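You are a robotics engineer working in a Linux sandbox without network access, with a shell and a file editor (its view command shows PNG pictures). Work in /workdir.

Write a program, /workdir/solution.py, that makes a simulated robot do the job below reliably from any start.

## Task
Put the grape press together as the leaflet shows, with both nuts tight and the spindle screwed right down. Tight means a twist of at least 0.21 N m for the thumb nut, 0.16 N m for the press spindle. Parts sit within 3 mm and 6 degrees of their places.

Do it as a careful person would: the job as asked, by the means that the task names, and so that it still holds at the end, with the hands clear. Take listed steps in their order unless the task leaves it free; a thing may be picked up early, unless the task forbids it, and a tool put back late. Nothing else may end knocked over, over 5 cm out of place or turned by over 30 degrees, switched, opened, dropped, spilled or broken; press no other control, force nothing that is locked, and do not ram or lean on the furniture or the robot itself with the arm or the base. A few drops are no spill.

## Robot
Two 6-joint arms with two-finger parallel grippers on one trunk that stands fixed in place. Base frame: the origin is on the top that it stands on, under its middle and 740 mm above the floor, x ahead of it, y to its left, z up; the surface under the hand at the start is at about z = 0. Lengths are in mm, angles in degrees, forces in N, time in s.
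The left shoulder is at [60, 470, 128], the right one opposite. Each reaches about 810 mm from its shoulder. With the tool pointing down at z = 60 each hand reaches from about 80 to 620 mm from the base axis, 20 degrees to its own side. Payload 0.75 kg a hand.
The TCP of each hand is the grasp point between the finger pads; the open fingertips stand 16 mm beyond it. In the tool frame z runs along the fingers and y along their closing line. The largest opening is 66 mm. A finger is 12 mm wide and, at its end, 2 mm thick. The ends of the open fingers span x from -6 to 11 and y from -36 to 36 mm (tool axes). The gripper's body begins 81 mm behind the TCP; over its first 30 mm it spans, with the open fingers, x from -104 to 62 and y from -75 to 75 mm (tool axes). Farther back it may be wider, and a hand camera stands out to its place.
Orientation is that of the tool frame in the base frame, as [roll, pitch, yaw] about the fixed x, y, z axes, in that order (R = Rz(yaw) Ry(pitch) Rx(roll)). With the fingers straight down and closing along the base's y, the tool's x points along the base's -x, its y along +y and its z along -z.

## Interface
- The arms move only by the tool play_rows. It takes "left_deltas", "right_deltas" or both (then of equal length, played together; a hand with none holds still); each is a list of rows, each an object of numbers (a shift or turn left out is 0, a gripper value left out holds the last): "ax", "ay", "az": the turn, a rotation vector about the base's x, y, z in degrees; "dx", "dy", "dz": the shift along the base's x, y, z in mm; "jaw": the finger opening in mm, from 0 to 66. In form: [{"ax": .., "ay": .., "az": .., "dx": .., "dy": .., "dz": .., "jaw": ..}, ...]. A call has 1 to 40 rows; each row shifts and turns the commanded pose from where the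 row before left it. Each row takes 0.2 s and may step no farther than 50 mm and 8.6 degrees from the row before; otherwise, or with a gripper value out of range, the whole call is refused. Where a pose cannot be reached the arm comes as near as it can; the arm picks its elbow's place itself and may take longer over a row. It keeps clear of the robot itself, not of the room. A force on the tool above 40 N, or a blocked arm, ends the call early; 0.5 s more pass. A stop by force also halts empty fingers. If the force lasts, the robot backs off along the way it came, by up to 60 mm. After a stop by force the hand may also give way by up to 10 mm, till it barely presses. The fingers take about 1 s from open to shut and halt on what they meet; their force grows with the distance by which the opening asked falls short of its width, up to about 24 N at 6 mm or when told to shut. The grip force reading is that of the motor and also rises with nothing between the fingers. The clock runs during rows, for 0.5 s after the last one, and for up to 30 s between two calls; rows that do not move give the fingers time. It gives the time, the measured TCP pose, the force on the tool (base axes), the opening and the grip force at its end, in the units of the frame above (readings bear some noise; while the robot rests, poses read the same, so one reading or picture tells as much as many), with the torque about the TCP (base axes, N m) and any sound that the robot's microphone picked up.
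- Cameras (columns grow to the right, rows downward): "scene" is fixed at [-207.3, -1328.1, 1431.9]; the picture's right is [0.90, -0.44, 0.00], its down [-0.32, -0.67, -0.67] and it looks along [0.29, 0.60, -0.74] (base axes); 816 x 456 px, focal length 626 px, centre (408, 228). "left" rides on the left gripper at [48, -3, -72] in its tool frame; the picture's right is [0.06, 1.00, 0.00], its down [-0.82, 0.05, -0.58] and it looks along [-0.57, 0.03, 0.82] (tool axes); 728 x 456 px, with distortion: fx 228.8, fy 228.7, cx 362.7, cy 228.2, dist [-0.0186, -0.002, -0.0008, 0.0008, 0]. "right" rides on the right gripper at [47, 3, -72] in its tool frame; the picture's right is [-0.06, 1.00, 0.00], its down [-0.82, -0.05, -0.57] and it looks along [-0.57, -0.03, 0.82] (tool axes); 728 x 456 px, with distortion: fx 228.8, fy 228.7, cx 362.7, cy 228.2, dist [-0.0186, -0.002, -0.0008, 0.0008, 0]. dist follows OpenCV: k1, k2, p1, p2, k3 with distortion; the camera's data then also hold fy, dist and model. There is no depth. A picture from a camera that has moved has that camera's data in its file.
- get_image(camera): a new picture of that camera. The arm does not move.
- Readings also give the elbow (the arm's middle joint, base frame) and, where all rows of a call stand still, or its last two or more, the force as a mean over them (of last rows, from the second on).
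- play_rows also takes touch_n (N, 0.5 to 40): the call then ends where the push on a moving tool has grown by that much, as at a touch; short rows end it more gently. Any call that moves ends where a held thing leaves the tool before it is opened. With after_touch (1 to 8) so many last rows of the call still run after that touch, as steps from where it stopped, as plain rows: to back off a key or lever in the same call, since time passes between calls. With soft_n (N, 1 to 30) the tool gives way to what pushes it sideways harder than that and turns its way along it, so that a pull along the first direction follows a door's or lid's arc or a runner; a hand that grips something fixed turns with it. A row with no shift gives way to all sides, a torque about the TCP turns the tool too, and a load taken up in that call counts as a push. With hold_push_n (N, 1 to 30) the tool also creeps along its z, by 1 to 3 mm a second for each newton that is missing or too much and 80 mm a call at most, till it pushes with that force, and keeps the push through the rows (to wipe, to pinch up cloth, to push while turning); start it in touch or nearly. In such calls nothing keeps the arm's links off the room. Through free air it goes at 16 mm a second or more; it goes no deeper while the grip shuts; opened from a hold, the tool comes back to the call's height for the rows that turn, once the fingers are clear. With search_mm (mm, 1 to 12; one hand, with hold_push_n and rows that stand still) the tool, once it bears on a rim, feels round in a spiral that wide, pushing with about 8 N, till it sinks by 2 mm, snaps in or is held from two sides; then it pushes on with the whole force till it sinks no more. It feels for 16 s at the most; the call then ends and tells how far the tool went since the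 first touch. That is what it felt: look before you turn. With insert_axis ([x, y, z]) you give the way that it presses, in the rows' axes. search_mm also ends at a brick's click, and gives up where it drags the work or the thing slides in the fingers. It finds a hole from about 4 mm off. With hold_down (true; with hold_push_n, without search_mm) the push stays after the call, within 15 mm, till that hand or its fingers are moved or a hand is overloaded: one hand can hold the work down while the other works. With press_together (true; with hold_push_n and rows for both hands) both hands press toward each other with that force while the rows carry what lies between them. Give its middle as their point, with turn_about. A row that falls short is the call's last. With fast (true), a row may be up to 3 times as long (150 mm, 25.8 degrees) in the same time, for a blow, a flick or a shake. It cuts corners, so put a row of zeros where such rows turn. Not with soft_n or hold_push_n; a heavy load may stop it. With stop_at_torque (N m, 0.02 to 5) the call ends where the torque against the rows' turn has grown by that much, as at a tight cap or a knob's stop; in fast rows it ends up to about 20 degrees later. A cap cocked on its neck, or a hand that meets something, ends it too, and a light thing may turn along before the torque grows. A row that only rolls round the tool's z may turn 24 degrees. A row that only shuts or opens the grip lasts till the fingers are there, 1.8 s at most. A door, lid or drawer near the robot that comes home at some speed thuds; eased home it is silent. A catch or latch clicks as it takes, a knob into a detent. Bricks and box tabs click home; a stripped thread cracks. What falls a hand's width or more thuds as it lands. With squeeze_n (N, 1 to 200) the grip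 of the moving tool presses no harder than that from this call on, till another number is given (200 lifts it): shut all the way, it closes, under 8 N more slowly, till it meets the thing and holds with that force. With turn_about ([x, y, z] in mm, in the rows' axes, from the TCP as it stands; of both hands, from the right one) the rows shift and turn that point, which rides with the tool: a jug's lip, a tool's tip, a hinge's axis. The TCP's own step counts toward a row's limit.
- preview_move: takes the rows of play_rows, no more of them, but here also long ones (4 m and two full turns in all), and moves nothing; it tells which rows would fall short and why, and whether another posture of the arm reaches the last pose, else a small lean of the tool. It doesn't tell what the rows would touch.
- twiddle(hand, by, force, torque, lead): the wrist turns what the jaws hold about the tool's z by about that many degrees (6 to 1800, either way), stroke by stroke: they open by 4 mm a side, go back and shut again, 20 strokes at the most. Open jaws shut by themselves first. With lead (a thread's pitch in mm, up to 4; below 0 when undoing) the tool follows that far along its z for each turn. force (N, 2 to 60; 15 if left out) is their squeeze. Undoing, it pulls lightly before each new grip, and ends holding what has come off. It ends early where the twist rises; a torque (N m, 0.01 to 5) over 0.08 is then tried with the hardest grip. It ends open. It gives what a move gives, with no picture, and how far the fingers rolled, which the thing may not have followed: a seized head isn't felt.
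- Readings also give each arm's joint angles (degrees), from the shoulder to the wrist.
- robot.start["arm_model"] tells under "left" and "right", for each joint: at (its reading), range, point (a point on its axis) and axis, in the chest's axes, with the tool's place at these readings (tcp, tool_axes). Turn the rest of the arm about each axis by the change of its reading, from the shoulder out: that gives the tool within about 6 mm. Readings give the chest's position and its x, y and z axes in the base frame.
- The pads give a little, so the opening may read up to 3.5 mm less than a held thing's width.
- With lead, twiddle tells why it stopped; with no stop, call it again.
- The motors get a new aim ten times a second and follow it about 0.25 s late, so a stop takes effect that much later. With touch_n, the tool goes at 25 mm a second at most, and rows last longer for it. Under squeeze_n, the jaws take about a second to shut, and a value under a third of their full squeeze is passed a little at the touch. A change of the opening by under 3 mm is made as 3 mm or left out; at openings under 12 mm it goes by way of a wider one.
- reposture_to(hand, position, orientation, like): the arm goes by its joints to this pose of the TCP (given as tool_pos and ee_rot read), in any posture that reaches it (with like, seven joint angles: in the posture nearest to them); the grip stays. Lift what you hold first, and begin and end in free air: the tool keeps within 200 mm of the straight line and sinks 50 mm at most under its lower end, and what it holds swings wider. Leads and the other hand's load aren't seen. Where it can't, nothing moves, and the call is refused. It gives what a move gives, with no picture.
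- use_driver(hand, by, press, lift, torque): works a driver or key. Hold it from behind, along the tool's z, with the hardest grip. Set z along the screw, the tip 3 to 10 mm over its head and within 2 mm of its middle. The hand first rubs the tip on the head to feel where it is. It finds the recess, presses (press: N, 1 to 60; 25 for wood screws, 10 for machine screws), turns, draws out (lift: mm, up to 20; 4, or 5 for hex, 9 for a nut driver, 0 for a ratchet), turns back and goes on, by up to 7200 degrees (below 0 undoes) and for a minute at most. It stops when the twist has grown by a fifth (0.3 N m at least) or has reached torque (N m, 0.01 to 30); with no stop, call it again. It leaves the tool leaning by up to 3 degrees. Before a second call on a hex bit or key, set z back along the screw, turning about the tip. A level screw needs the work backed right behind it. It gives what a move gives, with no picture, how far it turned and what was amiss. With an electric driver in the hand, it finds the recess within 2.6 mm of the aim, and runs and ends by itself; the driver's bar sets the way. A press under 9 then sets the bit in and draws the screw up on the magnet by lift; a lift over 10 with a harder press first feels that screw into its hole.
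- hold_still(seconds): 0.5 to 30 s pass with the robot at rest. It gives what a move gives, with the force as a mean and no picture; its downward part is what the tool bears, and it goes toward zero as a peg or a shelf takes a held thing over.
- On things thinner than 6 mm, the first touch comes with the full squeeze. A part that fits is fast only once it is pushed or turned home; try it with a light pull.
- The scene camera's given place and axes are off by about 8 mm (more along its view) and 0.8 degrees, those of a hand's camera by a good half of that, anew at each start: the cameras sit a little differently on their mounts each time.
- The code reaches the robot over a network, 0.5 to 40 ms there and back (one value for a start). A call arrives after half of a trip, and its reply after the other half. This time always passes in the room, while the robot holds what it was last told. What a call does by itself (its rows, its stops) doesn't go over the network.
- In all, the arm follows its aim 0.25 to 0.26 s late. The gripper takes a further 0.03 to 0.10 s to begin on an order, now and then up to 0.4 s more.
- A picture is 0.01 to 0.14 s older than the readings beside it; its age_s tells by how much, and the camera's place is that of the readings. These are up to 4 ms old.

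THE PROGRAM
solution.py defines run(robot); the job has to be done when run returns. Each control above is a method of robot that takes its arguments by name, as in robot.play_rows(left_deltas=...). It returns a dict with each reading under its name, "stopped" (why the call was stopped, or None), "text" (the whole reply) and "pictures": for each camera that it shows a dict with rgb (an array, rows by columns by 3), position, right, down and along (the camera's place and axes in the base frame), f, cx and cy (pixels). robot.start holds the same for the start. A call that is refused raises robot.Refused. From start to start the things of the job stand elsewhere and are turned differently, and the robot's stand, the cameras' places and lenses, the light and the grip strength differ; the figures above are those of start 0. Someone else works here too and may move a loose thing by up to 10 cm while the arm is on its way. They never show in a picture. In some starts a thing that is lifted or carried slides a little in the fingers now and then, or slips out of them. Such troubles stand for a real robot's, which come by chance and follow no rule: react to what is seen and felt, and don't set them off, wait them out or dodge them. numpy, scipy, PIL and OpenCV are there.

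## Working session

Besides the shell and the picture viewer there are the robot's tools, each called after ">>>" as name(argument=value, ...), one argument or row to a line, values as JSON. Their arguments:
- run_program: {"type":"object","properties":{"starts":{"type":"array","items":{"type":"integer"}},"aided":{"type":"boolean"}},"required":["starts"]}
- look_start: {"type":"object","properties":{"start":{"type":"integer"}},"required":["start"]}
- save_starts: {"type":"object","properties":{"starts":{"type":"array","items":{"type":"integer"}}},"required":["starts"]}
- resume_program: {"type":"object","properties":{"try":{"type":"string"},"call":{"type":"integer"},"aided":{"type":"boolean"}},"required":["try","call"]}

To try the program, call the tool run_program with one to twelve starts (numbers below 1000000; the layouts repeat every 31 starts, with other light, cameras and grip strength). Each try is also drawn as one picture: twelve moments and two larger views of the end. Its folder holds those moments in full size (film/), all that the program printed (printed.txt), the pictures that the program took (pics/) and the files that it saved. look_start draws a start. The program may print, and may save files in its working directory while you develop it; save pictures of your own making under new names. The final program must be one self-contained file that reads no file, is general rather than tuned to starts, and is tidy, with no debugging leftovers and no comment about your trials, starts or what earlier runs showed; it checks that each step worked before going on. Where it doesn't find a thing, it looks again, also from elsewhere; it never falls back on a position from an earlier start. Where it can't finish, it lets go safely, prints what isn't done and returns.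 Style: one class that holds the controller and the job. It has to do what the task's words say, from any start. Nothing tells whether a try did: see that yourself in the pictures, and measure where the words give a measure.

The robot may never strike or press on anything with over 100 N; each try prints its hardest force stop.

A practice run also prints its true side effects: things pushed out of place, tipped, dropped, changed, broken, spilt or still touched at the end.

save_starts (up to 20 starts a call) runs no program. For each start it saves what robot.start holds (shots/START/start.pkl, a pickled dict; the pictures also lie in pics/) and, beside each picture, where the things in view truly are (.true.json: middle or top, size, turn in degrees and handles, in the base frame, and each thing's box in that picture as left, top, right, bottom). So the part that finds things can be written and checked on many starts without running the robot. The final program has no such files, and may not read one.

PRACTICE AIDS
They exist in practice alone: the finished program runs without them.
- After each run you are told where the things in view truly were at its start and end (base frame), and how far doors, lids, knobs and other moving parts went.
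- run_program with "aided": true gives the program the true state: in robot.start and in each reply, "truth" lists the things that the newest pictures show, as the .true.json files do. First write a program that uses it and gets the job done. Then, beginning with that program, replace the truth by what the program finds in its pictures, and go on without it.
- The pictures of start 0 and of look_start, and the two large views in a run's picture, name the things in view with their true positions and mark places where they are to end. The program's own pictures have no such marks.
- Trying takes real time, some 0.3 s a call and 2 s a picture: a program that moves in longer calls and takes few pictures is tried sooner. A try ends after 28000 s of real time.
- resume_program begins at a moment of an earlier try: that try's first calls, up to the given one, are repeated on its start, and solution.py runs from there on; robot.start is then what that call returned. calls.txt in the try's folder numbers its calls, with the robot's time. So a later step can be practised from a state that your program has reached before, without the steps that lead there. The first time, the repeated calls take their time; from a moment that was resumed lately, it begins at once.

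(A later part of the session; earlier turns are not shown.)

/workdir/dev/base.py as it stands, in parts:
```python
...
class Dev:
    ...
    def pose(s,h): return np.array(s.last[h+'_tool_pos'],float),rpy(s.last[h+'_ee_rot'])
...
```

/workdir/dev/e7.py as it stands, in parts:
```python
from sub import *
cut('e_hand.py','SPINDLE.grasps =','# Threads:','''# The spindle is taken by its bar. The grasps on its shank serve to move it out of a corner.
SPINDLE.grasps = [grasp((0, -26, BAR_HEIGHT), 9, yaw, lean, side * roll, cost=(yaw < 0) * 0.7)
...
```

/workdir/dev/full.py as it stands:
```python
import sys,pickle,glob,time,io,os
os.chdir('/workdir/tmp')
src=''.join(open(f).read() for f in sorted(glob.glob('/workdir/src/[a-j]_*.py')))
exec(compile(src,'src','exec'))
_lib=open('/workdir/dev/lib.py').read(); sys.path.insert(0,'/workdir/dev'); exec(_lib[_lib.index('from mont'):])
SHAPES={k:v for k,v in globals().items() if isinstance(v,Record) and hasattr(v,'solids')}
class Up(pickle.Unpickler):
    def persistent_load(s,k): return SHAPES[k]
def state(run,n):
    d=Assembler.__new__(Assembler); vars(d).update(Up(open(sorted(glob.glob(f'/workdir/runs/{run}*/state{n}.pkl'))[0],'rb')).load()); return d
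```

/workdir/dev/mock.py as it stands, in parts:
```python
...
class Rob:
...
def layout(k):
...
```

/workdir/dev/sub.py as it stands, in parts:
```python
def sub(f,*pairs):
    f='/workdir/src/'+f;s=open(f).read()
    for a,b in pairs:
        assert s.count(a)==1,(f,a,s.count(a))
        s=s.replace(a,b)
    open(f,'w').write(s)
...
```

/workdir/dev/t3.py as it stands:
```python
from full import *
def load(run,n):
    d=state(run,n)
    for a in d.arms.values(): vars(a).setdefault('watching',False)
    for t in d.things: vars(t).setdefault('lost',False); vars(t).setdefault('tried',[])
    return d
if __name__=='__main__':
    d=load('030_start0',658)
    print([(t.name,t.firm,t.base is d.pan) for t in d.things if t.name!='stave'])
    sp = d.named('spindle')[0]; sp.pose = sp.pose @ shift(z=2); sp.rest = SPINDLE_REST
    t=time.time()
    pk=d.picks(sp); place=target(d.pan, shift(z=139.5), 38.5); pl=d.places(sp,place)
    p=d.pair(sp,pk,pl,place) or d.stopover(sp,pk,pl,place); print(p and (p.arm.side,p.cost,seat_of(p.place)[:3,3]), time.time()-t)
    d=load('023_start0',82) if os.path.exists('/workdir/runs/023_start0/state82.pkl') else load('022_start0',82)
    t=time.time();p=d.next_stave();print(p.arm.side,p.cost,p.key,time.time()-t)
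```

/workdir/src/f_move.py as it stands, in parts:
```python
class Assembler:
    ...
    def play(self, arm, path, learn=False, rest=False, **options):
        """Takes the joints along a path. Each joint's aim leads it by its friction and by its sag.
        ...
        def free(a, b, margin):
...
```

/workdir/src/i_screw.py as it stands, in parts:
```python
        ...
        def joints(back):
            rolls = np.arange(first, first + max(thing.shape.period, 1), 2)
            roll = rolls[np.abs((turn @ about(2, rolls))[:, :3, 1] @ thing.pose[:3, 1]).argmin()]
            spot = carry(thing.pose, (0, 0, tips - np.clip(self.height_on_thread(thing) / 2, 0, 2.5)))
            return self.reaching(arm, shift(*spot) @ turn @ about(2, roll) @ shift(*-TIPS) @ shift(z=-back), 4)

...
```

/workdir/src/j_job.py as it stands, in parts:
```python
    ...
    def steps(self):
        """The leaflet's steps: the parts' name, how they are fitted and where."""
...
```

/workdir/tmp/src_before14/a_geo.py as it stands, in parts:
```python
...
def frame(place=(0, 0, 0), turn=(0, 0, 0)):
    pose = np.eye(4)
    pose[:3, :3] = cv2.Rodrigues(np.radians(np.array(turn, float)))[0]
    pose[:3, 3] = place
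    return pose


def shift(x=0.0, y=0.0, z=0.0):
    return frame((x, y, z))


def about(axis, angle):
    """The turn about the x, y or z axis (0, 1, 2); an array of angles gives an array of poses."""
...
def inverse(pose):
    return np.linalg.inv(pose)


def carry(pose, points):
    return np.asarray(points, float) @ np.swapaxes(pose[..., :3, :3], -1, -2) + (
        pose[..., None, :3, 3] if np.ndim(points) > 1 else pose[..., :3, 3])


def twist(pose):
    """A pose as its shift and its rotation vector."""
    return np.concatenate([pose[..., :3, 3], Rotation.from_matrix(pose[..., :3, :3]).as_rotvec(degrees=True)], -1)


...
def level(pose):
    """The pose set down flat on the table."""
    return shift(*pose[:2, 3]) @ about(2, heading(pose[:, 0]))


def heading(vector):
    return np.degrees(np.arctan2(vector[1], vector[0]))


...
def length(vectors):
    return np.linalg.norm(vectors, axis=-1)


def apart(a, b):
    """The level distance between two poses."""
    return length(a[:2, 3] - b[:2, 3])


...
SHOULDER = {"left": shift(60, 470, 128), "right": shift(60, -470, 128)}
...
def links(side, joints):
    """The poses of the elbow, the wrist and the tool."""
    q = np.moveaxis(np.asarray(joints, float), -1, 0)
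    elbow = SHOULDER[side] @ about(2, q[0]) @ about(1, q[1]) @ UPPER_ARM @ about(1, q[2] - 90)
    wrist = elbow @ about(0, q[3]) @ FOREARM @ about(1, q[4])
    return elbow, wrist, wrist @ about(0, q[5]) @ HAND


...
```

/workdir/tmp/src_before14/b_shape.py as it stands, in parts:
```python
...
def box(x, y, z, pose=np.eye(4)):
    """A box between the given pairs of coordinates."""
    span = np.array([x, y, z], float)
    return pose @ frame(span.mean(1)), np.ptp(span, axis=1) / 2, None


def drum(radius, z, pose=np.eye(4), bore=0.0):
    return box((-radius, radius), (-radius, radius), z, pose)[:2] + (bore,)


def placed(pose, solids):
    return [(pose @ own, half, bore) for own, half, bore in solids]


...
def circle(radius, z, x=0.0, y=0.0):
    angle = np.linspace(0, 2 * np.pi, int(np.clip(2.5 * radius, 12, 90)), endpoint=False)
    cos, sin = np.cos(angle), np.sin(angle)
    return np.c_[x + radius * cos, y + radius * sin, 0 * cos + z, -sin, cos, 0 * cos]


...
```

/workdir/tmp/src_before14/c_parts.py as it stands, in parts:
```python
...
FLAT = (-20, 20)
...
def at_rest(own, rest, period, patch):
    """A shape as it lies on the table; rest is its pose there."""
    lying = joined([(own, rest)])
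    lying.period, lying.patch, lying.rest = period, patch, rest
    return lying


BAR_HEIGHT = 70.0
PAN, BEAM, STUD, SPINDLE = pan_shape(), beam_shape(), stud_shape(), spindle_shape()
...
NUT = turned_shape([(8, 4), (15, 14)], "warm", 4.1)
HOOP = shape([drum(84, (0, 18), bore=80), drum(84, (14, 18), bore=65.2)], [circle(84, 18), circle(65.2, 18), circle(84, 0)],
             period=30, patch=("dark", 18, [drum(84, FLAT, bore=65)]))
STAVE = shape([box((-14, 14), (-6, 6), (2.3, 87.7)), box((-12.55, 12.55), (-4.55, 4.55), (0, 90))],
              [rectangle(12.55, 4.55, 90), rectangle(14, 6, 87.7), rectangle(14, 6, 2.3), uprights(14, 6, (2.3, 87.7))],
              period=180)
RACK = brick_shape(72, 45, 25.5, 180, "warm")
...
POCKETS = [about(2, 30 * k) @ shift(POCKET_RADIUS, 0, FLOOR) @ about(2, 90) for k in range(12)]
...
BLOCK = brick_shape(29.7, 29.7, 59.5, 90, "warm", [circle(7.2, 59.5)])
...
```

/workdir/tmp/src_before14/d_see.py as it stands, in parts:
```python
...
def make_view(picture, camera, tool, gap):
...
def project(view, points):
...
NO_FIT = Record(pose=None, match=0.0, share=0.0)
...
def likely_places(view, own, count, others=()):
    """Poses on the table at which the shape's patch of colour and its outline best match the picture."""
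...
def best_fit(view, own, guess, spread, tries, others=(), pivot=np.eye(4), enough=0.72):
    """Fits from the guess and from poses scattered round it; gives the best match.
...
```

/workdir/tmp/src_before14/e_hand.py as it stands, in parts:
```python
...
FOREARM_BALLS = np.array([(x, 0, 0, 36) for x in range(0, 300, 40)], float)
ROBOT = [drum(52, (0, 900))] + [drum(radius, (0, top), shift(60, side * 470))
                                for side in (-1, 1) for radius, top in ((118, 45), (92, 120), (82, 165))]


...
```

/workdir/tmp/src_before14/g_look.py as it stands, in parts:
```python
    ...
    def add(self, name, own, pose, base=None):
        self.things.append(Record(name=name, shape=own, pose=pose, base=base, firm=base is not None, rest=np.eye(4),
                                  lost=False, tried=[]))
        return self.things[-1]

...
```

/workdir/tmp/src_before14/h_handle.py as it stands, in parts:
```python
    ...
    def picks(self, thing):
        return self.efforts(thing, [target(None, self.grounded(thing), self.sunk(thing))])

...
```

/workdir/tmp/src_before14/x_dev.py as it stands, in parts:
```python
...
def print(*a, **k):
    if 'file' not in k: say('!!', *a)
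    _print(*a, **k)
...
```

View /workdir/tmp/a.png

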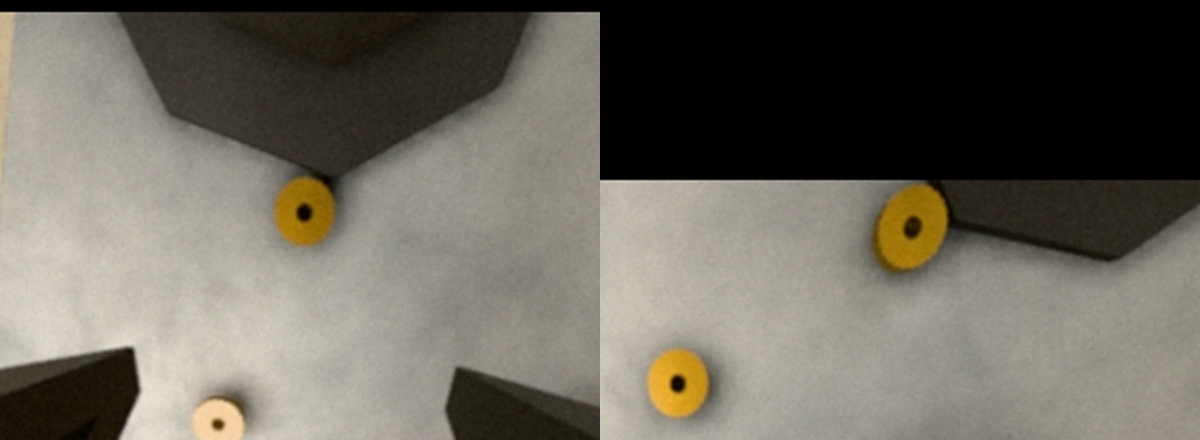

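```bash
cd /workdir/dev; cat > base17.py <<'EOF'
from t3 import *
import json
np.set_printoptions(precision=1,suppress=True,linewidth=200)
D='/workdir/runs/049_start17/pics/'
def V(n):
    j=json.load(open(D+n+'.json')); j['rgb']=cv2.imread(D+n+'.png')[...,::-1]; cam=frame(j['position']); cam[:3,:3]=np.c_[j['right'],j['down'],j['along']]
    v=make_view(j,cam,cam@shift(z=500),66); v.free[:]=True
    r=best_fit(v,NUT,shift(93,348),(15,15,8,.5,.5,.5),30); print(n,r.match,r.pose[:3,3])
    v.eye=v.eye-(r.pose[:3,3]-(93,348,0))*(1,1,0); return v,j['rgb']
ims=[]
for n in ('114_left','105_left','086_left','010_left'):
    v,im=V(n); u=project(v,np.array([[93,348,7.]]))[0].astype(int); im=np.ascontiguousarray(im[...,::-1]); im=(255*(im/255.)**0.5).astype(np.uint8)
    x0=u[0]-160; im=cv2.resize(im[0:140,x0:x0+320],None,fx=2,fy=2,interpolation=cv2.INTER_CUBIC)
    for r,z,c in ((110,0,(0,255,0)),(110,20,(0,0,255)),(75,20,(255,0,0))):
        for p in project(v,circle(r,z,60,470)[:,:3]): cv2.circle(im,(int((p[0]-x0+.5)*2),int((p[1]+.5)*2)),1,c,-1)
    ims.append(im)
cv2.imwrite('/workdir/tmp/a.png',np.vstack([np.hstack(ims[:2]),np.hstack(ims[2:])]))
EOF
python base17.py
```

```text
114_left 0.8687349966679683 [ 93.2 352.7  -4.1]
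105_left 0.8419519817334551 [ 91.1 349.8  -6.3]
086_left 0.8556682595019042 [ 96.7 351.4  -2.2]
010_left 0.8264837081166738 [ 89.9 350.6  -5.5]
```

View /workdir/tmp/a.png

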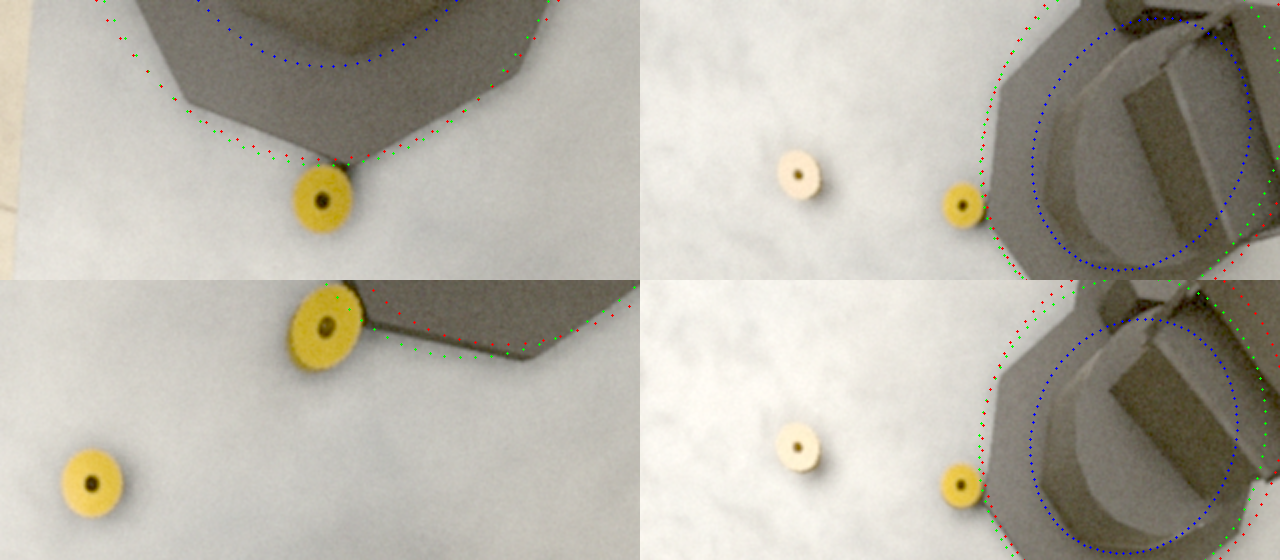

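```bash
cd /workdir/dev; cat > n17.py <<'EOF'
from mock import *
import full
def make(nut):
    d=layout(5); d.mishaps=(Setback,Rob.Refused)
    d.things[:]=[d.pan]; d.pan.pose=shift(363,-29)@about(2,-83); d.wall=640
    for a in d.arms.values(): a.calibration=np.zeros(21)
    def on(n,o,seat): d.add(n,o,d.pan.pose@seat,d.pan)
    for p in POCKETS: on('stave',STAVE,p)
    on('hoop',HOOP,shift(z=100)); on('beam',BEAM,shift(z=150)); on('thumb nut',NUT,shift(-115,0,168))
    d.add('rack',RACK,shift(297,212)@about(2,-99)); d.add('rack',RACK,shift(212,-264)@about(2,-90))
    return d,d.add('thumb nut',NUT,shift(*nut))
if __name__=='__main__':
  for model in (((118, 45), (92, 120), (82, 165)),((111, 24), (92, 120), (82, 165)),((111, 24), (85, 165))):
    full.ROBOT[1:]=[drum(r,(0,t),shift(60,s*470)) for s in (-1,1) for r,t in model]
    for nut in ((93,348),(93,352),(75,345),(130,365),(160,395),(50,340),(30,330),(30,280)):
        d,t=make(nut); pk=d.picks(t); print(model[0],nut,{k:(round(v[0],1)) for k,v in pk.items()})
EOF
python n17.py
```

```text
(118, 45) (93, 348) {('left', 6): np.float64(6.3)}
(118, 45) (93, 352) {}
(118, 45) (75, 345) {}
(118, 45) (130, 365) {}
(118, 45) (160, 395) {}
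(118, 45) (50, 340) {}
(118, 45) (30, 330) {}
(118, 45) (30, 280) {('left', 3): np.float64(3.4), ('left', 4): np.float64(2.5), ('left', 6): np.float64(3.5), ('left', 7): np.float64(2.2)}
(111, 24) (93, 348) {('left', 6): np.float64(3.9), ('left', 7): np.float64(4.0)}
(111, 24) (93, 352) {('left', 6): np.float64(5.4), ('left', 7): np.float64(5.5)}
(111, 24) (75, 345) {}
(111, 24) (130, 365) {('left', 6): np.float64(1.8), ('left', 7): np.float64(2.3)}
(111, 24) (160, 395) {('left', 6): np.float64(2.7), ('left', 7): np.float64(3.2)}
(111, 24) (50, 340) {}
(111, 24) (30, 330) {('left', 4): np.float64(4.5), ('left', 7): np.float64(4.5)}
(111, 24) (30, 280) {('left', 3): np.float64(3.4), ('left', 4): np.float64(2.5), ('left', 6): np.float64(3.5), ('left', 7): np.float64(2.2)}
(111, 24) (93, 348) {('left', 6): np.float64(4.3), ('left', 7): np.float64(4.0)}
(111, 24) (93, 352) {('left', 6): np.float64(5.8), ('left', 7): np.float64(5.5)}
(111, 24) (75, 345) {}
(111, 24) (130, 365) {('left', 6): np.float64(2.1), ('left', 7): np.float64(2.3)}
(111, 24) (160, 395) {('left', 6): np.float64(2.7), ('left', 7): np.float64(3.2)}
(111, 24) (50, 340) {}
(111, 24) (30, 330) {('left', 4): np.float64(4.5), ('left', 7): np.float64(4.1)}
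(111, 24) (30, 280) {('left', 3): np.float64(3.4), ('left', 4): np.float64(2.5), ('left', 6): np.float64(3.5), ('left', 7): np.float64(2.2)}
```

```bash
cd /workdir/runs/049_start23; python - <<'EOF'
import glob,json,re,numpy as np,cv2
np.set_printoptions(precision=2,suppress=True)
fs=sorted(glob.glob('pics/*.json'),key=lambda f:int(f.split('/')[1].split('_')[0]))[3:]
calls=[l.split() for l in open('calls.txt')]
imgs=[c for c in calls if c[3]=='get_image']
line=''
for f,c in zip(fs,imgs):
    j=json.load(open(f)); 
    if 200<float(c[1])<830 and j['position'][2]<340 or 1470<float(c[1])<1503: line+=f"{f[5:-5]} {c[0]} {c[1]} {np.round(j['position']).astype(int).tolist()} {np.round(j['along'],1).tolist()}\n"
print(line)
EOF
sed -n 860,876p calls.txt | tr '\n' ';'
```

```text
111_right 87 202.4 [397, -190, 327] [0.5, 0.5, -0.7]
122_right 97 217.1 [188, -524, 337] [0.6, -0.2, -0.8]
124_right 99 228.5 [501, -255, 289] [0.6, 0.4, -0.7]
127_right 101 231.8 [524, -284, 290] [0.5, 0.6, -0.7]
129_right 103 234.8 [467, -249, 270] [0.7, 0.4, -0.6]
131_right 105 237.6 [486, -316, 290] [0.7, 0.3, -0.7]
135_left 108 251.5 [445, 384, 300] [0.6, -0.1, -0.8]
137_left 110 256.6 [464, 349, 300] [0.3, 0.5, -0.8]
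150_right 121 278.1 [496, -255, 290] [0.6, 0.4, -0.7]
152_right 123 281.5 [487, -221, 292] [0.7, 0.1, -0.7]
154_right 125 284.6 [493, -290, 287] [0.7, 0.3, -0.7]
156_right 127 288.0 [513, -320, 290] [0.5, 0.6, -0.7]
158_right 129 291.2 [471, -255, 272] [0.7, 0.4, -0.5]
161_right 131 298.4 [571, -202, 304] [-0.4, 0.0, -0.9]
169_right 139 311.8 [370, -138, 338] [0.9, 0.0, -0.5]
172_right 141 323.2 [240, -601, 300] [0.5, -0.3, -0.8]
174_right 143 328.5 [486, -261, 291] [0.6, 0.4, -0.7]
176_right 145 332.1 [479, -226, 293] [0.7, 0.1, -0.7]
178_right 147 335.2 [463, -234, 271] [0.7, 0.4, -0.6]
181_right 149 342.0 [567, -186, 307] [-0.3, -0.3, -0.9]
192_right 159 363.4 [235, -510, 301] [0.6, -0.1, -0.8]
194_right 161 367.9 [266, -485, 305] [0.1, -0.5, -0.8]
196_right 163 372.0 [203, -487, 300] [0.6, -0.1, -0.8]
198_right 165 376.6 [462, -248, 272] [0.7, 0.4, -0.5]
210_left 176 395.8 [509, 360, 301] [0.6, -0.1, -0.8]
219_left 184 406.1 [370, 142, 337] [0.9, 0.0, -0.5]
222_right 187 419.0 [447, -220, 299] [0.5, 0.4, -0.8]
224_right 189 422.0 [466, -243, 270] [0.7, 0.4, -0.6]
226_right 191 424.3 [493, -282, 290] [0.7, 0.3, -0.7]
229_right 193 427.7 [515, -313, 292] [0.5, 0.6, -0.7]
238_left 202 447.3 [443, 380, 299] [0.6, -0.1, -0.8]
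241_left 204 452.1 [469, 408, 299] [0.1, -0.6, -0.8]
244_right 207 466.3 [502, -253, 290] [0.6, 0.4, -0.7]
246_right 209 469.6 [490, -219, 291] [0.7, 0.1, -0.7]
248_right 211 472.6 [467, -248, 270] [0.7, 0.4, -0.6]
251_right 213 479.3 [571, -203, 309] [-0.3, -0.2, -0.9]
253_right 215 486.6 [487, -316, 289] [0.7, 0.3, -0.7]
256_left 218 500.3 [444, 385, 300] [0.6, -0.1, -0.8]
259_left 220 505.1 [472, 412, 298] [0.1, -0.6, -0.8]
270_right 231 525.4 [496, -253, 291] [0.6, 0.4, -0.7]
272_right 233 528.7 [487, -220, 291] [0.7, 0.1, -0.7]
274_right 235 531.7 [477, -247, 286] [0.6, 0.4, -0.7]
277_right 237 535.0 [466, -212, 292] [0.7, 0.1, -0.7]
279_right 239 537.8 [493, -310, 288] [0.7, 0.3, -0.7]
287_right 247 548.4 [370, -138, 338] [0.9, 0.0, -0.5]
289_right 249 559.6 [240, -600, 301] [0.5, -0.3, -0.8]
292_right 251 565.0 [476, -260, 292] [0.6, 0.4, -0.7]
294_right 253 568.5 [501, -289, 291] [0.5, 0.6, -0.7]
296_right 255 571.6 [462, -247, 272] [0.7, 0.4, -0.6]
298_right 257 578.4 [566, -200, 308] [-0.3, -0.2, -0.9]
309_right 267 599.6 [221, -511, 299] [0.6, -0.1, -0.8]
311_right 269 604.4 [464, -240, 272] [0.7, 0.4, -0.5]
313_right 271 611.4 [561, -181, 304] [-0.4, 0.0, -0.9]
315_right 273 619.1 [496, -266, 285] [0.6, 0.3, -0.7]
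317_right 275 622.6 [516, -295, 290] [0.5, 0.6, -0.7]
329_left 286 643.4 [392, 215, 302] [0.5, -0.3, -0.8]
331_left 288 647.4 [488, 377, 302] [0.6, -0.1, -0.8]
333_left 290 652.0 [516, 405, 298] [0.1, -0.6, -0.8]
341_left 298 662.4 [369, 141, 338] [0.9, 0.0, -0.5]
345_right 301 675.2 [465, -234, 290] [0.6, 0.4, -0.7]
347_right 303 678.7 [455, -198, 293] [0.7, 0.1, -0.7]
349_right 305 681.8 [454, -240, 270] [0.7, 0.4, -0.6]
358_left 314 701.2 [443, 380, 300] [0.6, -0.1, -0.8]
360_left 316 706.4 [471, 409, 298] [0.1, -0.6, -0.8]
363_left 318 711.0 [477, 379, 301] [0.6, -0.1, -0.8]
365_left 320 715.7 [496, 343, 302] [0.3, 0.5, -0.8]
368_right 323 730.2 [499, -253, 290] [0.6, 0.4, -0.7]
370_right 325 734.0 [523, -282, 290] [0.5, 0.6, -0.7]
372_right 327 736.8 [467, -250, 271] [0.7, 0.4, -0.6]
374_right 329 739.6 [486, -316, 290] [0.7, 0.3, -0.7]
378_left 332 752.5 [444, 385, 301] [0.6, -0.1, -0.8]
380_left 334 757.3 [470, 411, 298] [0.1, -0.6, -0.8]
391_right 345 777.6 [498, -254, 290] [0.6, 0.4, -0.7]
393_right 347 780.7 [520, -281, 288] [0.4, 0.6, -0.7]
395_right 349 786.2 [222, -566, 301] [0.5, -0.3, -0.8]
398_right 351 789.9 [309, -368, 300] [0.5, 0.2, -0.8]
406_right 359 799.8 [369, -138, 336] [0.9, 0.0, -0.5]
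408_right 361 808.5 [492, -265, 289] [0.6, 0.3, -0.7]
410_right 363 811.9 [483, -230, 292] [0.7, 0.0, -0.7]
412_right 365 815.1 [443, -231, 288] [0.6, 0.4, -0.7]
414_right 367 820.8 [239, -602, 302] [0.5, -0.3, -0.8]
910_right 852 1472.5 [275, -226, 302] [0.5, 0.1, -0.8]
912_right 854 1478.2 [372, 3, 166] [0.8, 0.3, -0.4]
917_right 859 1482.2 [392, 13, 83] [0.8, 0.3, -0.5]
931_right 873 1498.9 [305, -126, 322] [0.5, 0.7, -0.5]
933_right 875 1500.4 [354, -148, 319] [0.2, 0.8, -0.5]
935_right 877 1502.7 [269, -88, 319] [0.7, 0.5, -0.6]

860 1483.8 s play_rows;861 1484.5 s play_rows;862 1485.2 s play_rows;863 1485.9 s play_rows;864 1486.6 s play_rows;865 1487.3 s play_rows;866 1488.5 s play_rows;867 1490.0 s play_rows;868 1491.3 s play_rows;869 1494.9 s play_rows;870 1495.6 s reposture_to;871 1497.3 s play_rows;872 1498.9 s play_rows;873 1498.9 s get_image;874 1500.4 s play_rows;875 1500.4 s get_image;876 1502.7 s play_rows;
```

```bash
cd /workdir/dev; python - <<'EOF'
from sub import *
sub('e_hand.py',("""ROBOT = [drum(52, (0, 900))] + [drum(radius, (0, top), shift(60, side * 470))
                                for side in (-1, 1) for radius, top in ((118, 45), (92, 120), (82, 165))]
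""","""FOOT = [drum(92, (0, 120)), drum(82, (0, 165))] + [box((-104, 104), (-43, 43), (0, 24), about(2, turn)) for turn in (0, 45, 90, 135)]
ROBOT = [drum(52, (0, 900)), *placed(shift(60, 470), FOOT), *placed(shift(60, -470), FOOT)]
"""))
EOF
python - <<'EOF'
from n17 import *
for nut in ((93,348),(93,352),(75,345),(130,365),(160,395),(50,340),(30,330),(30,280)):
    d,t=make(nut); pk=d.picks(t); print(nut,{k:float(round(v[0],1)) for k,v in pk.items()})
for nut in ((93,348),(93,352),(75,345)):
    d,t=make(nut); print(play(d,d.steps()[5:6]))
EOF
cd /workdir/runs/049_start23/pics; python - <<'EOF'
import cv2,numpy as np
ims=[cv2.imread(f'{n}_right.png')[0:260,170:590] for n in (122,172,192,194,309,414)]
cv2.imwrite('/workdir/tmp/a.png',np.vstack([np.hstack(ims[:3]),np.hstack(ims[3:])]))
EOF
```

```text
(93, 348) {('left', 6): 3.9, ('left', 7): 4.2}
(93, 352) {('left', 6): 5.4, ('left', 7): 5.3}
(75, 345) {('left', 6): 5.6, ('left', 7): 5.7}
(130, 365) {('left', 6): 1.7, ('left', 7): 2.6}
(160, 395) {('left', 6): 2.2, ('left', 7): 2.6}
(50, 340) {('left', 4): 6.2, ('left', 6): 5.7, ('left', 7): 4.9}
(30, 330) {('left', 4): 3.7, ('left', 7): 4.5}
(30, 280) {('left', 3): 3.4, ('left', 4): 2.5, ('left', 6): 3.5, ('left', 7): 2.2}
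The thumb nut is tight, at 0.40 N m.
Fitted: 2 x thumb nut.
OK 3s thu.l30/24:11> thu.r30/20:4 Sr0
The thumb nut is tight, at 0.40 N m.
Fitted: 2 x thumb nut.
OK 3s thu.l30/24:12> thu.r30/20:4 Sr0
The thumb nut is tight, at 0.40 N m.
Fitted: 2 x thumb nut.
OK 3s thu.l30/24:12> thu.r30/20:4 Sr0
```

View /workdir/tmp/a.png

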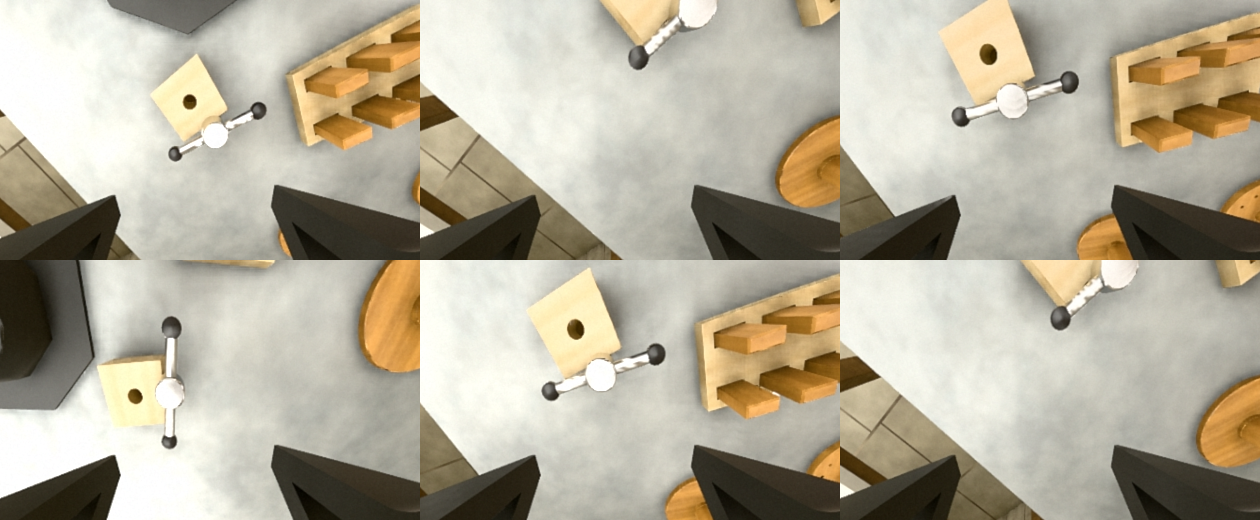

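```bash
cd /workdir/dev; cat > up23.py <<'EOF'
from t3 import *
import json
np.set_printoptions(precision=1,suppress=True,linewidth=200)
D='/workdir/runs/049_start23/pics/'
def V(n,D=D):
    j=json.load(open(D+n+'.json')); j['rgb']=cv2.imread(D+n+'.png')[...,::-1]; cam=frame(j['position']); cam[:3,:3]=Rotation.from_matrix(np.c_[j['right'],j['down'],j['along']]).as_matrix()
    a=np.array([-0.57,0,0.82]); m=frame((48,0,-72)); m[:3,:3]=Rotation.from_matrix(np.c_[(0,1,0),np.cross(a,(0,1,0)),a]).as_matrix()
    return make_view(j,cam,cam@inverse(m),66)
UP=at_rest(SPINDLE,np.eye(4),180,("dark",BAR_HEIGHT,[drum(7.5,FLAT,shift(0,y)) for y in (-48,48)]))
if __name__=='__main__':
  ims=[]
  for n in (122,192,194,196,309):
    v=V(f'{n}_right'); b=max((best_fit(v,BLOCK,g,(15,15,15,4,4,10),20) for g in likely_places(v,BLOCK,5)),key=merit,default=NO_FIT)
    print(n,'block',round(b.match,2),b.pose is not None and twist(b.pose))
    if b.match<.5: continue
    v.pose=level(b.pose)@inverse(b.pose)@v.pose; v.eye=v.pose[:3,3]; b.pose=level(b.pose)
    o=placed(b.pose,BLOCK.solids); im=cv2.imread(D+f'{n}_right.png')
    gs=likely_places(v,UP,3); print('   guesses',[(g[:2,3],round(heading(g[:,0]))) for g in gs], 'with block',len(likely_places(v,UP,3,o)))
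    for g in gs:
        r=best_fit(v,UP,g,(15,15,5,6,6,10),20,o,shift(z=70),.9); print('   ',round(r.match,2),round(r.share,2),r.pose is not None and (twist(inverse(b.pose)@r.pose),carry(inverse(b.pose)@r.pose,(0,0,70))))
EOF
python up23.py
```

```text
122 block 0.92 [ 232.2 -529.7    5.1    0.4   -2.3    8.6]
   guesses [(array([ 271., -519.]), 3), (array([ 349., -240.]), -37), (array([ 334., -258.]), -43)] with block 3
    0.68 0.9 (array([36.2,  6.3,  5.4,  0.8,  1.7, -8.4]), array([38.2,  5.2, 75.3]))
    0.35 1.0 (array([163.4, 265.8,   2.4,  -3.4,   3.5, -42.4]), array([168.8, 268.1,  72.2]))
    0.34 1.0 (array([148.1, 244.4,   3.1,  -5.6,   0. , -49.7]), array([150.9, 250.4,  72.8]))
192 block 0.83 [ 229.8 -528.2    0.4    1.3   -2.6    8.3]
   guesses [(array([ 268., -519.]), 3), (array([ 340., -258.]), -43), (array([ 391., -192.]), -30)] with block 3
    0.68 0.89 (array([31.6,  4.3,  5.4, -0.7,  4.1, -7.5]), array([36.7,  4.8, 75.2]))
    0.34 1.0 (array([158.1, 252.3,  -1.5,  -4.3,   1.7, -50.5]), array([162.1, 256. ,  68.3]))
    0.34 0.95 (array([205.3, 312.3,   1.8,   0.8,  -2.1, -34.1]), array([202.5, 312.1,  71.8]))
194 block 0.65 [ 220.9 -536.    -2.8   -2.8    3.7    7.6]
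   guesses [(array([ 256., -531.]), -3)] with block 1
    0.65 0.98 (array([41. , -0.8,  2.3, -1.5, -4.5, -7.7]), array([35.7,  1.4, 72.1]))
196 block 0.86 [ 227.6 -529.7   -2.7   -2.9   -1.1    8.1]
   guesses [(array([ 268., -522.]), -3), (array([ 367., -204.]), -37), (array([ 232., -231.]), 50)] with block 3
    0.68 0.88 (array([35.3,  5.7,  6. ,  2.3,  2.6, -8.4]), array([38.2,  2.7, 75.9]))
    0.39 1.0 (array([187.6, 296.5,  -2.4,  -4.6,  -3.7, -44.3]), array([185.6, 303.3,  67.3]))
    0.33 0.86 (array([ 57. , 304.8,   1.3,   2. ,  -5.7,  42.2]), array([ 51.5, 300.2,  70.9]))
309 block 0.85 [ 227.4 -529.5    1.     0.3   -0.3    8.1]
   guesses [(array([ 343., -246.]), -43), (array([ 265., -519.]), 3), (array([ 373., -186.]), -17)] with block 3
    0.35 1.0 (array([161.2, 267.8,   0.4,   1.3,  -1.1, -46.7]), array([159.4, 267. ,  70.3]))
    0.62 0.9 (array([36.8,  1.5,  2.8, -1.9,  0.5, -8.7]), array([37.6,  3.8, 72.8]))
    0.38 0.91 (array([193.3, 319.6,   0. ,  -1.8,   0.2, -22.9]), array([194. , 321.7,  70. ]))
```

>>> save_starts(
  starts=[23,54,85,116],
)

```text
shots/23: start.pkl, pics/000_scene.true.json, pics/000_right.true.json, pics/000_left.true.json
shots/54: start.pkl, pics/000_scene.true.json, pics/000_right.true.json, pics/000_left.true.json
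shots/85: start.pkl, pics/000_scene.true.json, pics/000_right.true.json, pics/000_left.true.json
shots/116: start.pkl, pics/000_scene.true.json, pics/000_right.true.json, pics/000_left.true.json
```

```bash
cd /workdir/dev; cat > fr.py <<'EOF'
from t3 import *
np.set_printoptions(precision=2,suppress=True,linewidth=200)
def jac(side,q):
    T=links(side,q+0.01*np.eye(7,6,-1))[2]
    return np.array([np.r_[(t[:3,3]-T[0][:3,3])/1000,np.radians(twist(t@inverse(T[0]))[3:])] for t in T[1:]])/np.radians(.01)
if __name__=='__main__':
  for run in sorted(glob.glob('/workdir/runs/047_*')+glob.glob('/workdir/runs/043_*'))[:16]:
    J=pickle.load(open(run+'/joints.pkl','rb'))
    for side in ('left','right'):
        rows=[]
        for j in J:
            if j['side']!=side or len(j['aims'])<4: continue
            tau=jac(side,j['q'])@np.r_[j['F'],j['T']]; lead=j['a']-j['q']
            rows.append((j['held'] in('beam',),j['held'] is None,j['q'][2],apart(links(side,j['q'])[2],SHOULDER[side]),lead[1],lead[2],tau[1],tau[2],length(np.array(j['F'])),j['ok']))
        R=np.array(rows,float); e=R[R[:,1]==1]; b=R[R[:,0]==1]
        print(run[-11:],side[0],'empty tau1',np.percentile(e[:,6],(3,97)),'tau2',np.percentile(e[:,7],(3,97)),'maxF',np.sort(e[:,8])[-3:].round(),'| beam',len(b) and (np.percentile(b[:,6],(0,100)),np.percentile(b[:,7],(0,100)),b[b[:,8].argmax()][[2,3,6,7,8]]))
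EOF
python fr.py | cut -c1-230
```

```text
043_start10 l empty tau1 [-1.64  2.65] tau2 [-3.06  4.33] maxF [20. 21. 22.] | beam (array([-5.36,  3.68]), array([-4.43,  2.75]), array([ 53.46, 541.2 ,  -0.38,  -4.43,  21.88]))
043_start10 r empty tau1 [-1.61  2.71] tau2 [-3.53  4.17] maxF [20. 20. 20.] | beam 0
043_start11 l empty tau1 [-1.91  2.3 ] tau2 [-3.35  3.46] maxF [18. 19. 19.] | beam (array([-2.27,  3.47]), array([-3.77,  4.31]), array([ 68.04, 477.25,  -0.36,  -3.77,  15.83]))
043_start11 r empty tau1 [-1.76  2.79] tau2 [-3.21  4.09] maxF [18. 18. 19.] | beam 0
/043_start3 l empty tau1 [-2.2   2.23] tau2 [-3.09  3.73] maxF [19. 19. 20.] | beam (array([0.27, 2.46]), array([-3.2 ,  2.24]), array([ 69.09, 471.87,   0.27,  -3.2 ,  14.99]))
/043_start3 r empty tau1 [-1.69  2.69] tau2 [-3.66  4.15] maxF [20. 20. 20.] | beam 0
/043_start4 l empty tau1 [-1.74  2.76] tau2 [-3.83  4.37] maxF [20. 21. 21.] | beam (array([-5.85,  4.19]), array([-4.19,  4.06]), array([ 40.24, 566.66,   0.27,   3.32,  19.67]))
/043_start4 r empty tau1 [-2.36  3.  ] tau2 [-3.97  4.45] maxF [22. 22. 23.] | beam 0
043_start43 l empty tau1 [-1.6   3.07] tau2 [-3.9   4.45] maxF [21. 21. 21.] | beam (array([-3.47,  1.89]), array([-1.35,  2.45]), array([147.49, 191.88,   1.89,   2.45,  11.03]))
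043_start43 r empty tau1 [-2.09  2.64] tau2 [-3.16  3.99] maxF [20. 20. 20.] | beam (array([-7.86,  5.41]), array([-4.97,  3.14]), array([ 67.34, 491.21,  -7.86,  -4.97,  16.87]))
/043_start5 l empty tau1 [-0.88  1.94] tau2 [-3.52  3.55] maxF [17. 17. 18.] | beam 0
/043_start5 r empty tau1 [-1.05  1.7 ] tau2 [-3.37  3.65] maxF [17. 17. 18.] | beam 0
/043_start8 l empty tau1 [-1.    2.68] tau2 [-3.53  4.47] maxF [18. 20. 21.] | beam (array([0.32, 2.47]), array([0.33, 1.66]), array([134.13, 271.84,   2.47,   1.66,  10.26]))
/043_start8 r empty tau1 [-2.25  2.51] tau2 [-3.43  3.65] maxF [18. 19. 20.] | beam (array([-4.94,  4.47]), array([-2.92,  2.99]), array([ 69.74, 500.84,  -0.08,  -2.92,  12.55]))
/043_start9 l empty tau1 [-1.3   2.78] tau2 [-4.05  4.51] maxF [20. 20. 21.] | beam (array([-3.12,  4.51]), array([0.79, 6.09]), array([ 55.66, 576.08,   4.51,   6.09,  18.33]))
/043_start9 r empty tau1 [-4.43  2.15] tau2 [-3.59  3.56] maxF [22. 23. 30.] | beam (array([-7.82,  5.  ]), array([-3.81,  5.  ]), array([105.09, 413.85,  -7.82,  -3.81,  22.02]))
047_start13 l empty tau1 [-1.74  2.74] tau2 [-3.76  4.1 ] maxF [21. 21. 21.] | beam (array([-4.29,  4.71]), array([-3.22,  6.76]), array([ 48.25, 584.02,   4.26,   6.76,  24.92]))
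047_start13 r empty tau1 [-1.99  2.58] tau2 [-3.34  4.27] maxF [21. 21. 22.] | beam 0
047_start14 l empty tau1 [-3.4   2.27] tau2 [-3.99  3.62] maxF [19. 19. 20.] | beam (array([-4.84,  4.76]), array([-4.86,  7.  ]), array([ 32.34, 549.37,   4.43,   7.  ,  34.12]))
047_start14 r empty tau1 [-1.65  2.58] tau2 [-3.3   4.27] maxF [20. 21. 22.] | beam 0
047_start15 l empty tau1 [-1.81  2.42] tau2 [-3.47  3.65] maxF [19. 19. 22.] | beam (array([1.31, 3.22]), array([-1.85,  1.86]), array([ 85.15, 371.52,   1.6 ,  -1.85,  11.47]))
047_start15 r empty tau1 [-1.69  2.08] tau2 [-2.43  3.48] maxF [18. 18. 19.] | beam (array([-4.4 ,  4.99]), array([-3.73,  5.18]), array([ 74.96, 419.52,   1.95,   5.18,  18.36]))
/047_start2 l empty tau1 [-2.44  2.52] tau2 [-3.45  3.99] maxF [20. 21. 21.] | beam (array([-8.71,  3.49]), array([-6.76,  6.15]), array([ 51.02, 504.57,   1.88,   5.9 ,  25.55]))
/047_start2 r empty tau1 [-1.38  2.85] tau2 [-3.21  4.46] maxF [20. 21. 22.] | beam 0
047_start37 l empty tau1 [-1.79  3.  ] tau2 [-3.77  4.54] maxF [20. 20. 22.] | beam (array([2.4 , 5.31]), array([2.84, 3.74]), array([109.74, 480.6 ,   5.31,   3.74,  11.41]))
047_start37 r empty tau1 [-1.88  2.23] tau2 [-3.1   3.61] maxF [18. 18. 18.] | beam (array([-4.57,  5.13]), array([-3.01,  4.25]), array([ 51.67, 617.75,   2.01,  -2.42,  20.08]))
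047_start38 l empty tau1 [-2.43  2.5 ] tau2 [-3.89  3.46] maxF [17. 18. 18.] | beam (array([-4.04,  3.31]), array([-3.26,  3.88]), array([ 35.11, 477.14,   3.18,   3.88,  18.94]))
047_start38 r empty tau1 [-1.79  2.53] tau2 [-2.82  3.55] maxF [18. 19. 19.] | beam (array([-4.49,  4.18]), array([-3.9 ,  4.79]), array([ 69.93, 512.02,  -0.47,  -3.9 ,  15.92]))
/047_start4 l empty tau1 [-1.94  2.89] tau2 [-3.61  4.34] maxF [21. 23. 24.] | beam (array([-6.5,  4.3]), array([-5.17,  5.3 ]), array([ 51.42, 563.81,  -1.67,  -4.82,  20.71]))
/047_start4 r empty tau1 [-2.14  3.07] tau2 [-3.74  4.29] maxF [21. 21. 22.] | beam 0
/047_start5 l empty tau1 [-1.78  3.97] tau2 [-3.51  4.42] maxF [20. 21. 22.] | beam (array([-1.24,  4.43]), array([-4.27,  4.91]), array([ 52.55, 508.61,   1.87,   4.35,  17.72]))
/047_start5 r empty tau1 [-1.26  2.77] tau2 [-3.82  3.41] maxF [16. 17. 18.] | beam 0
```

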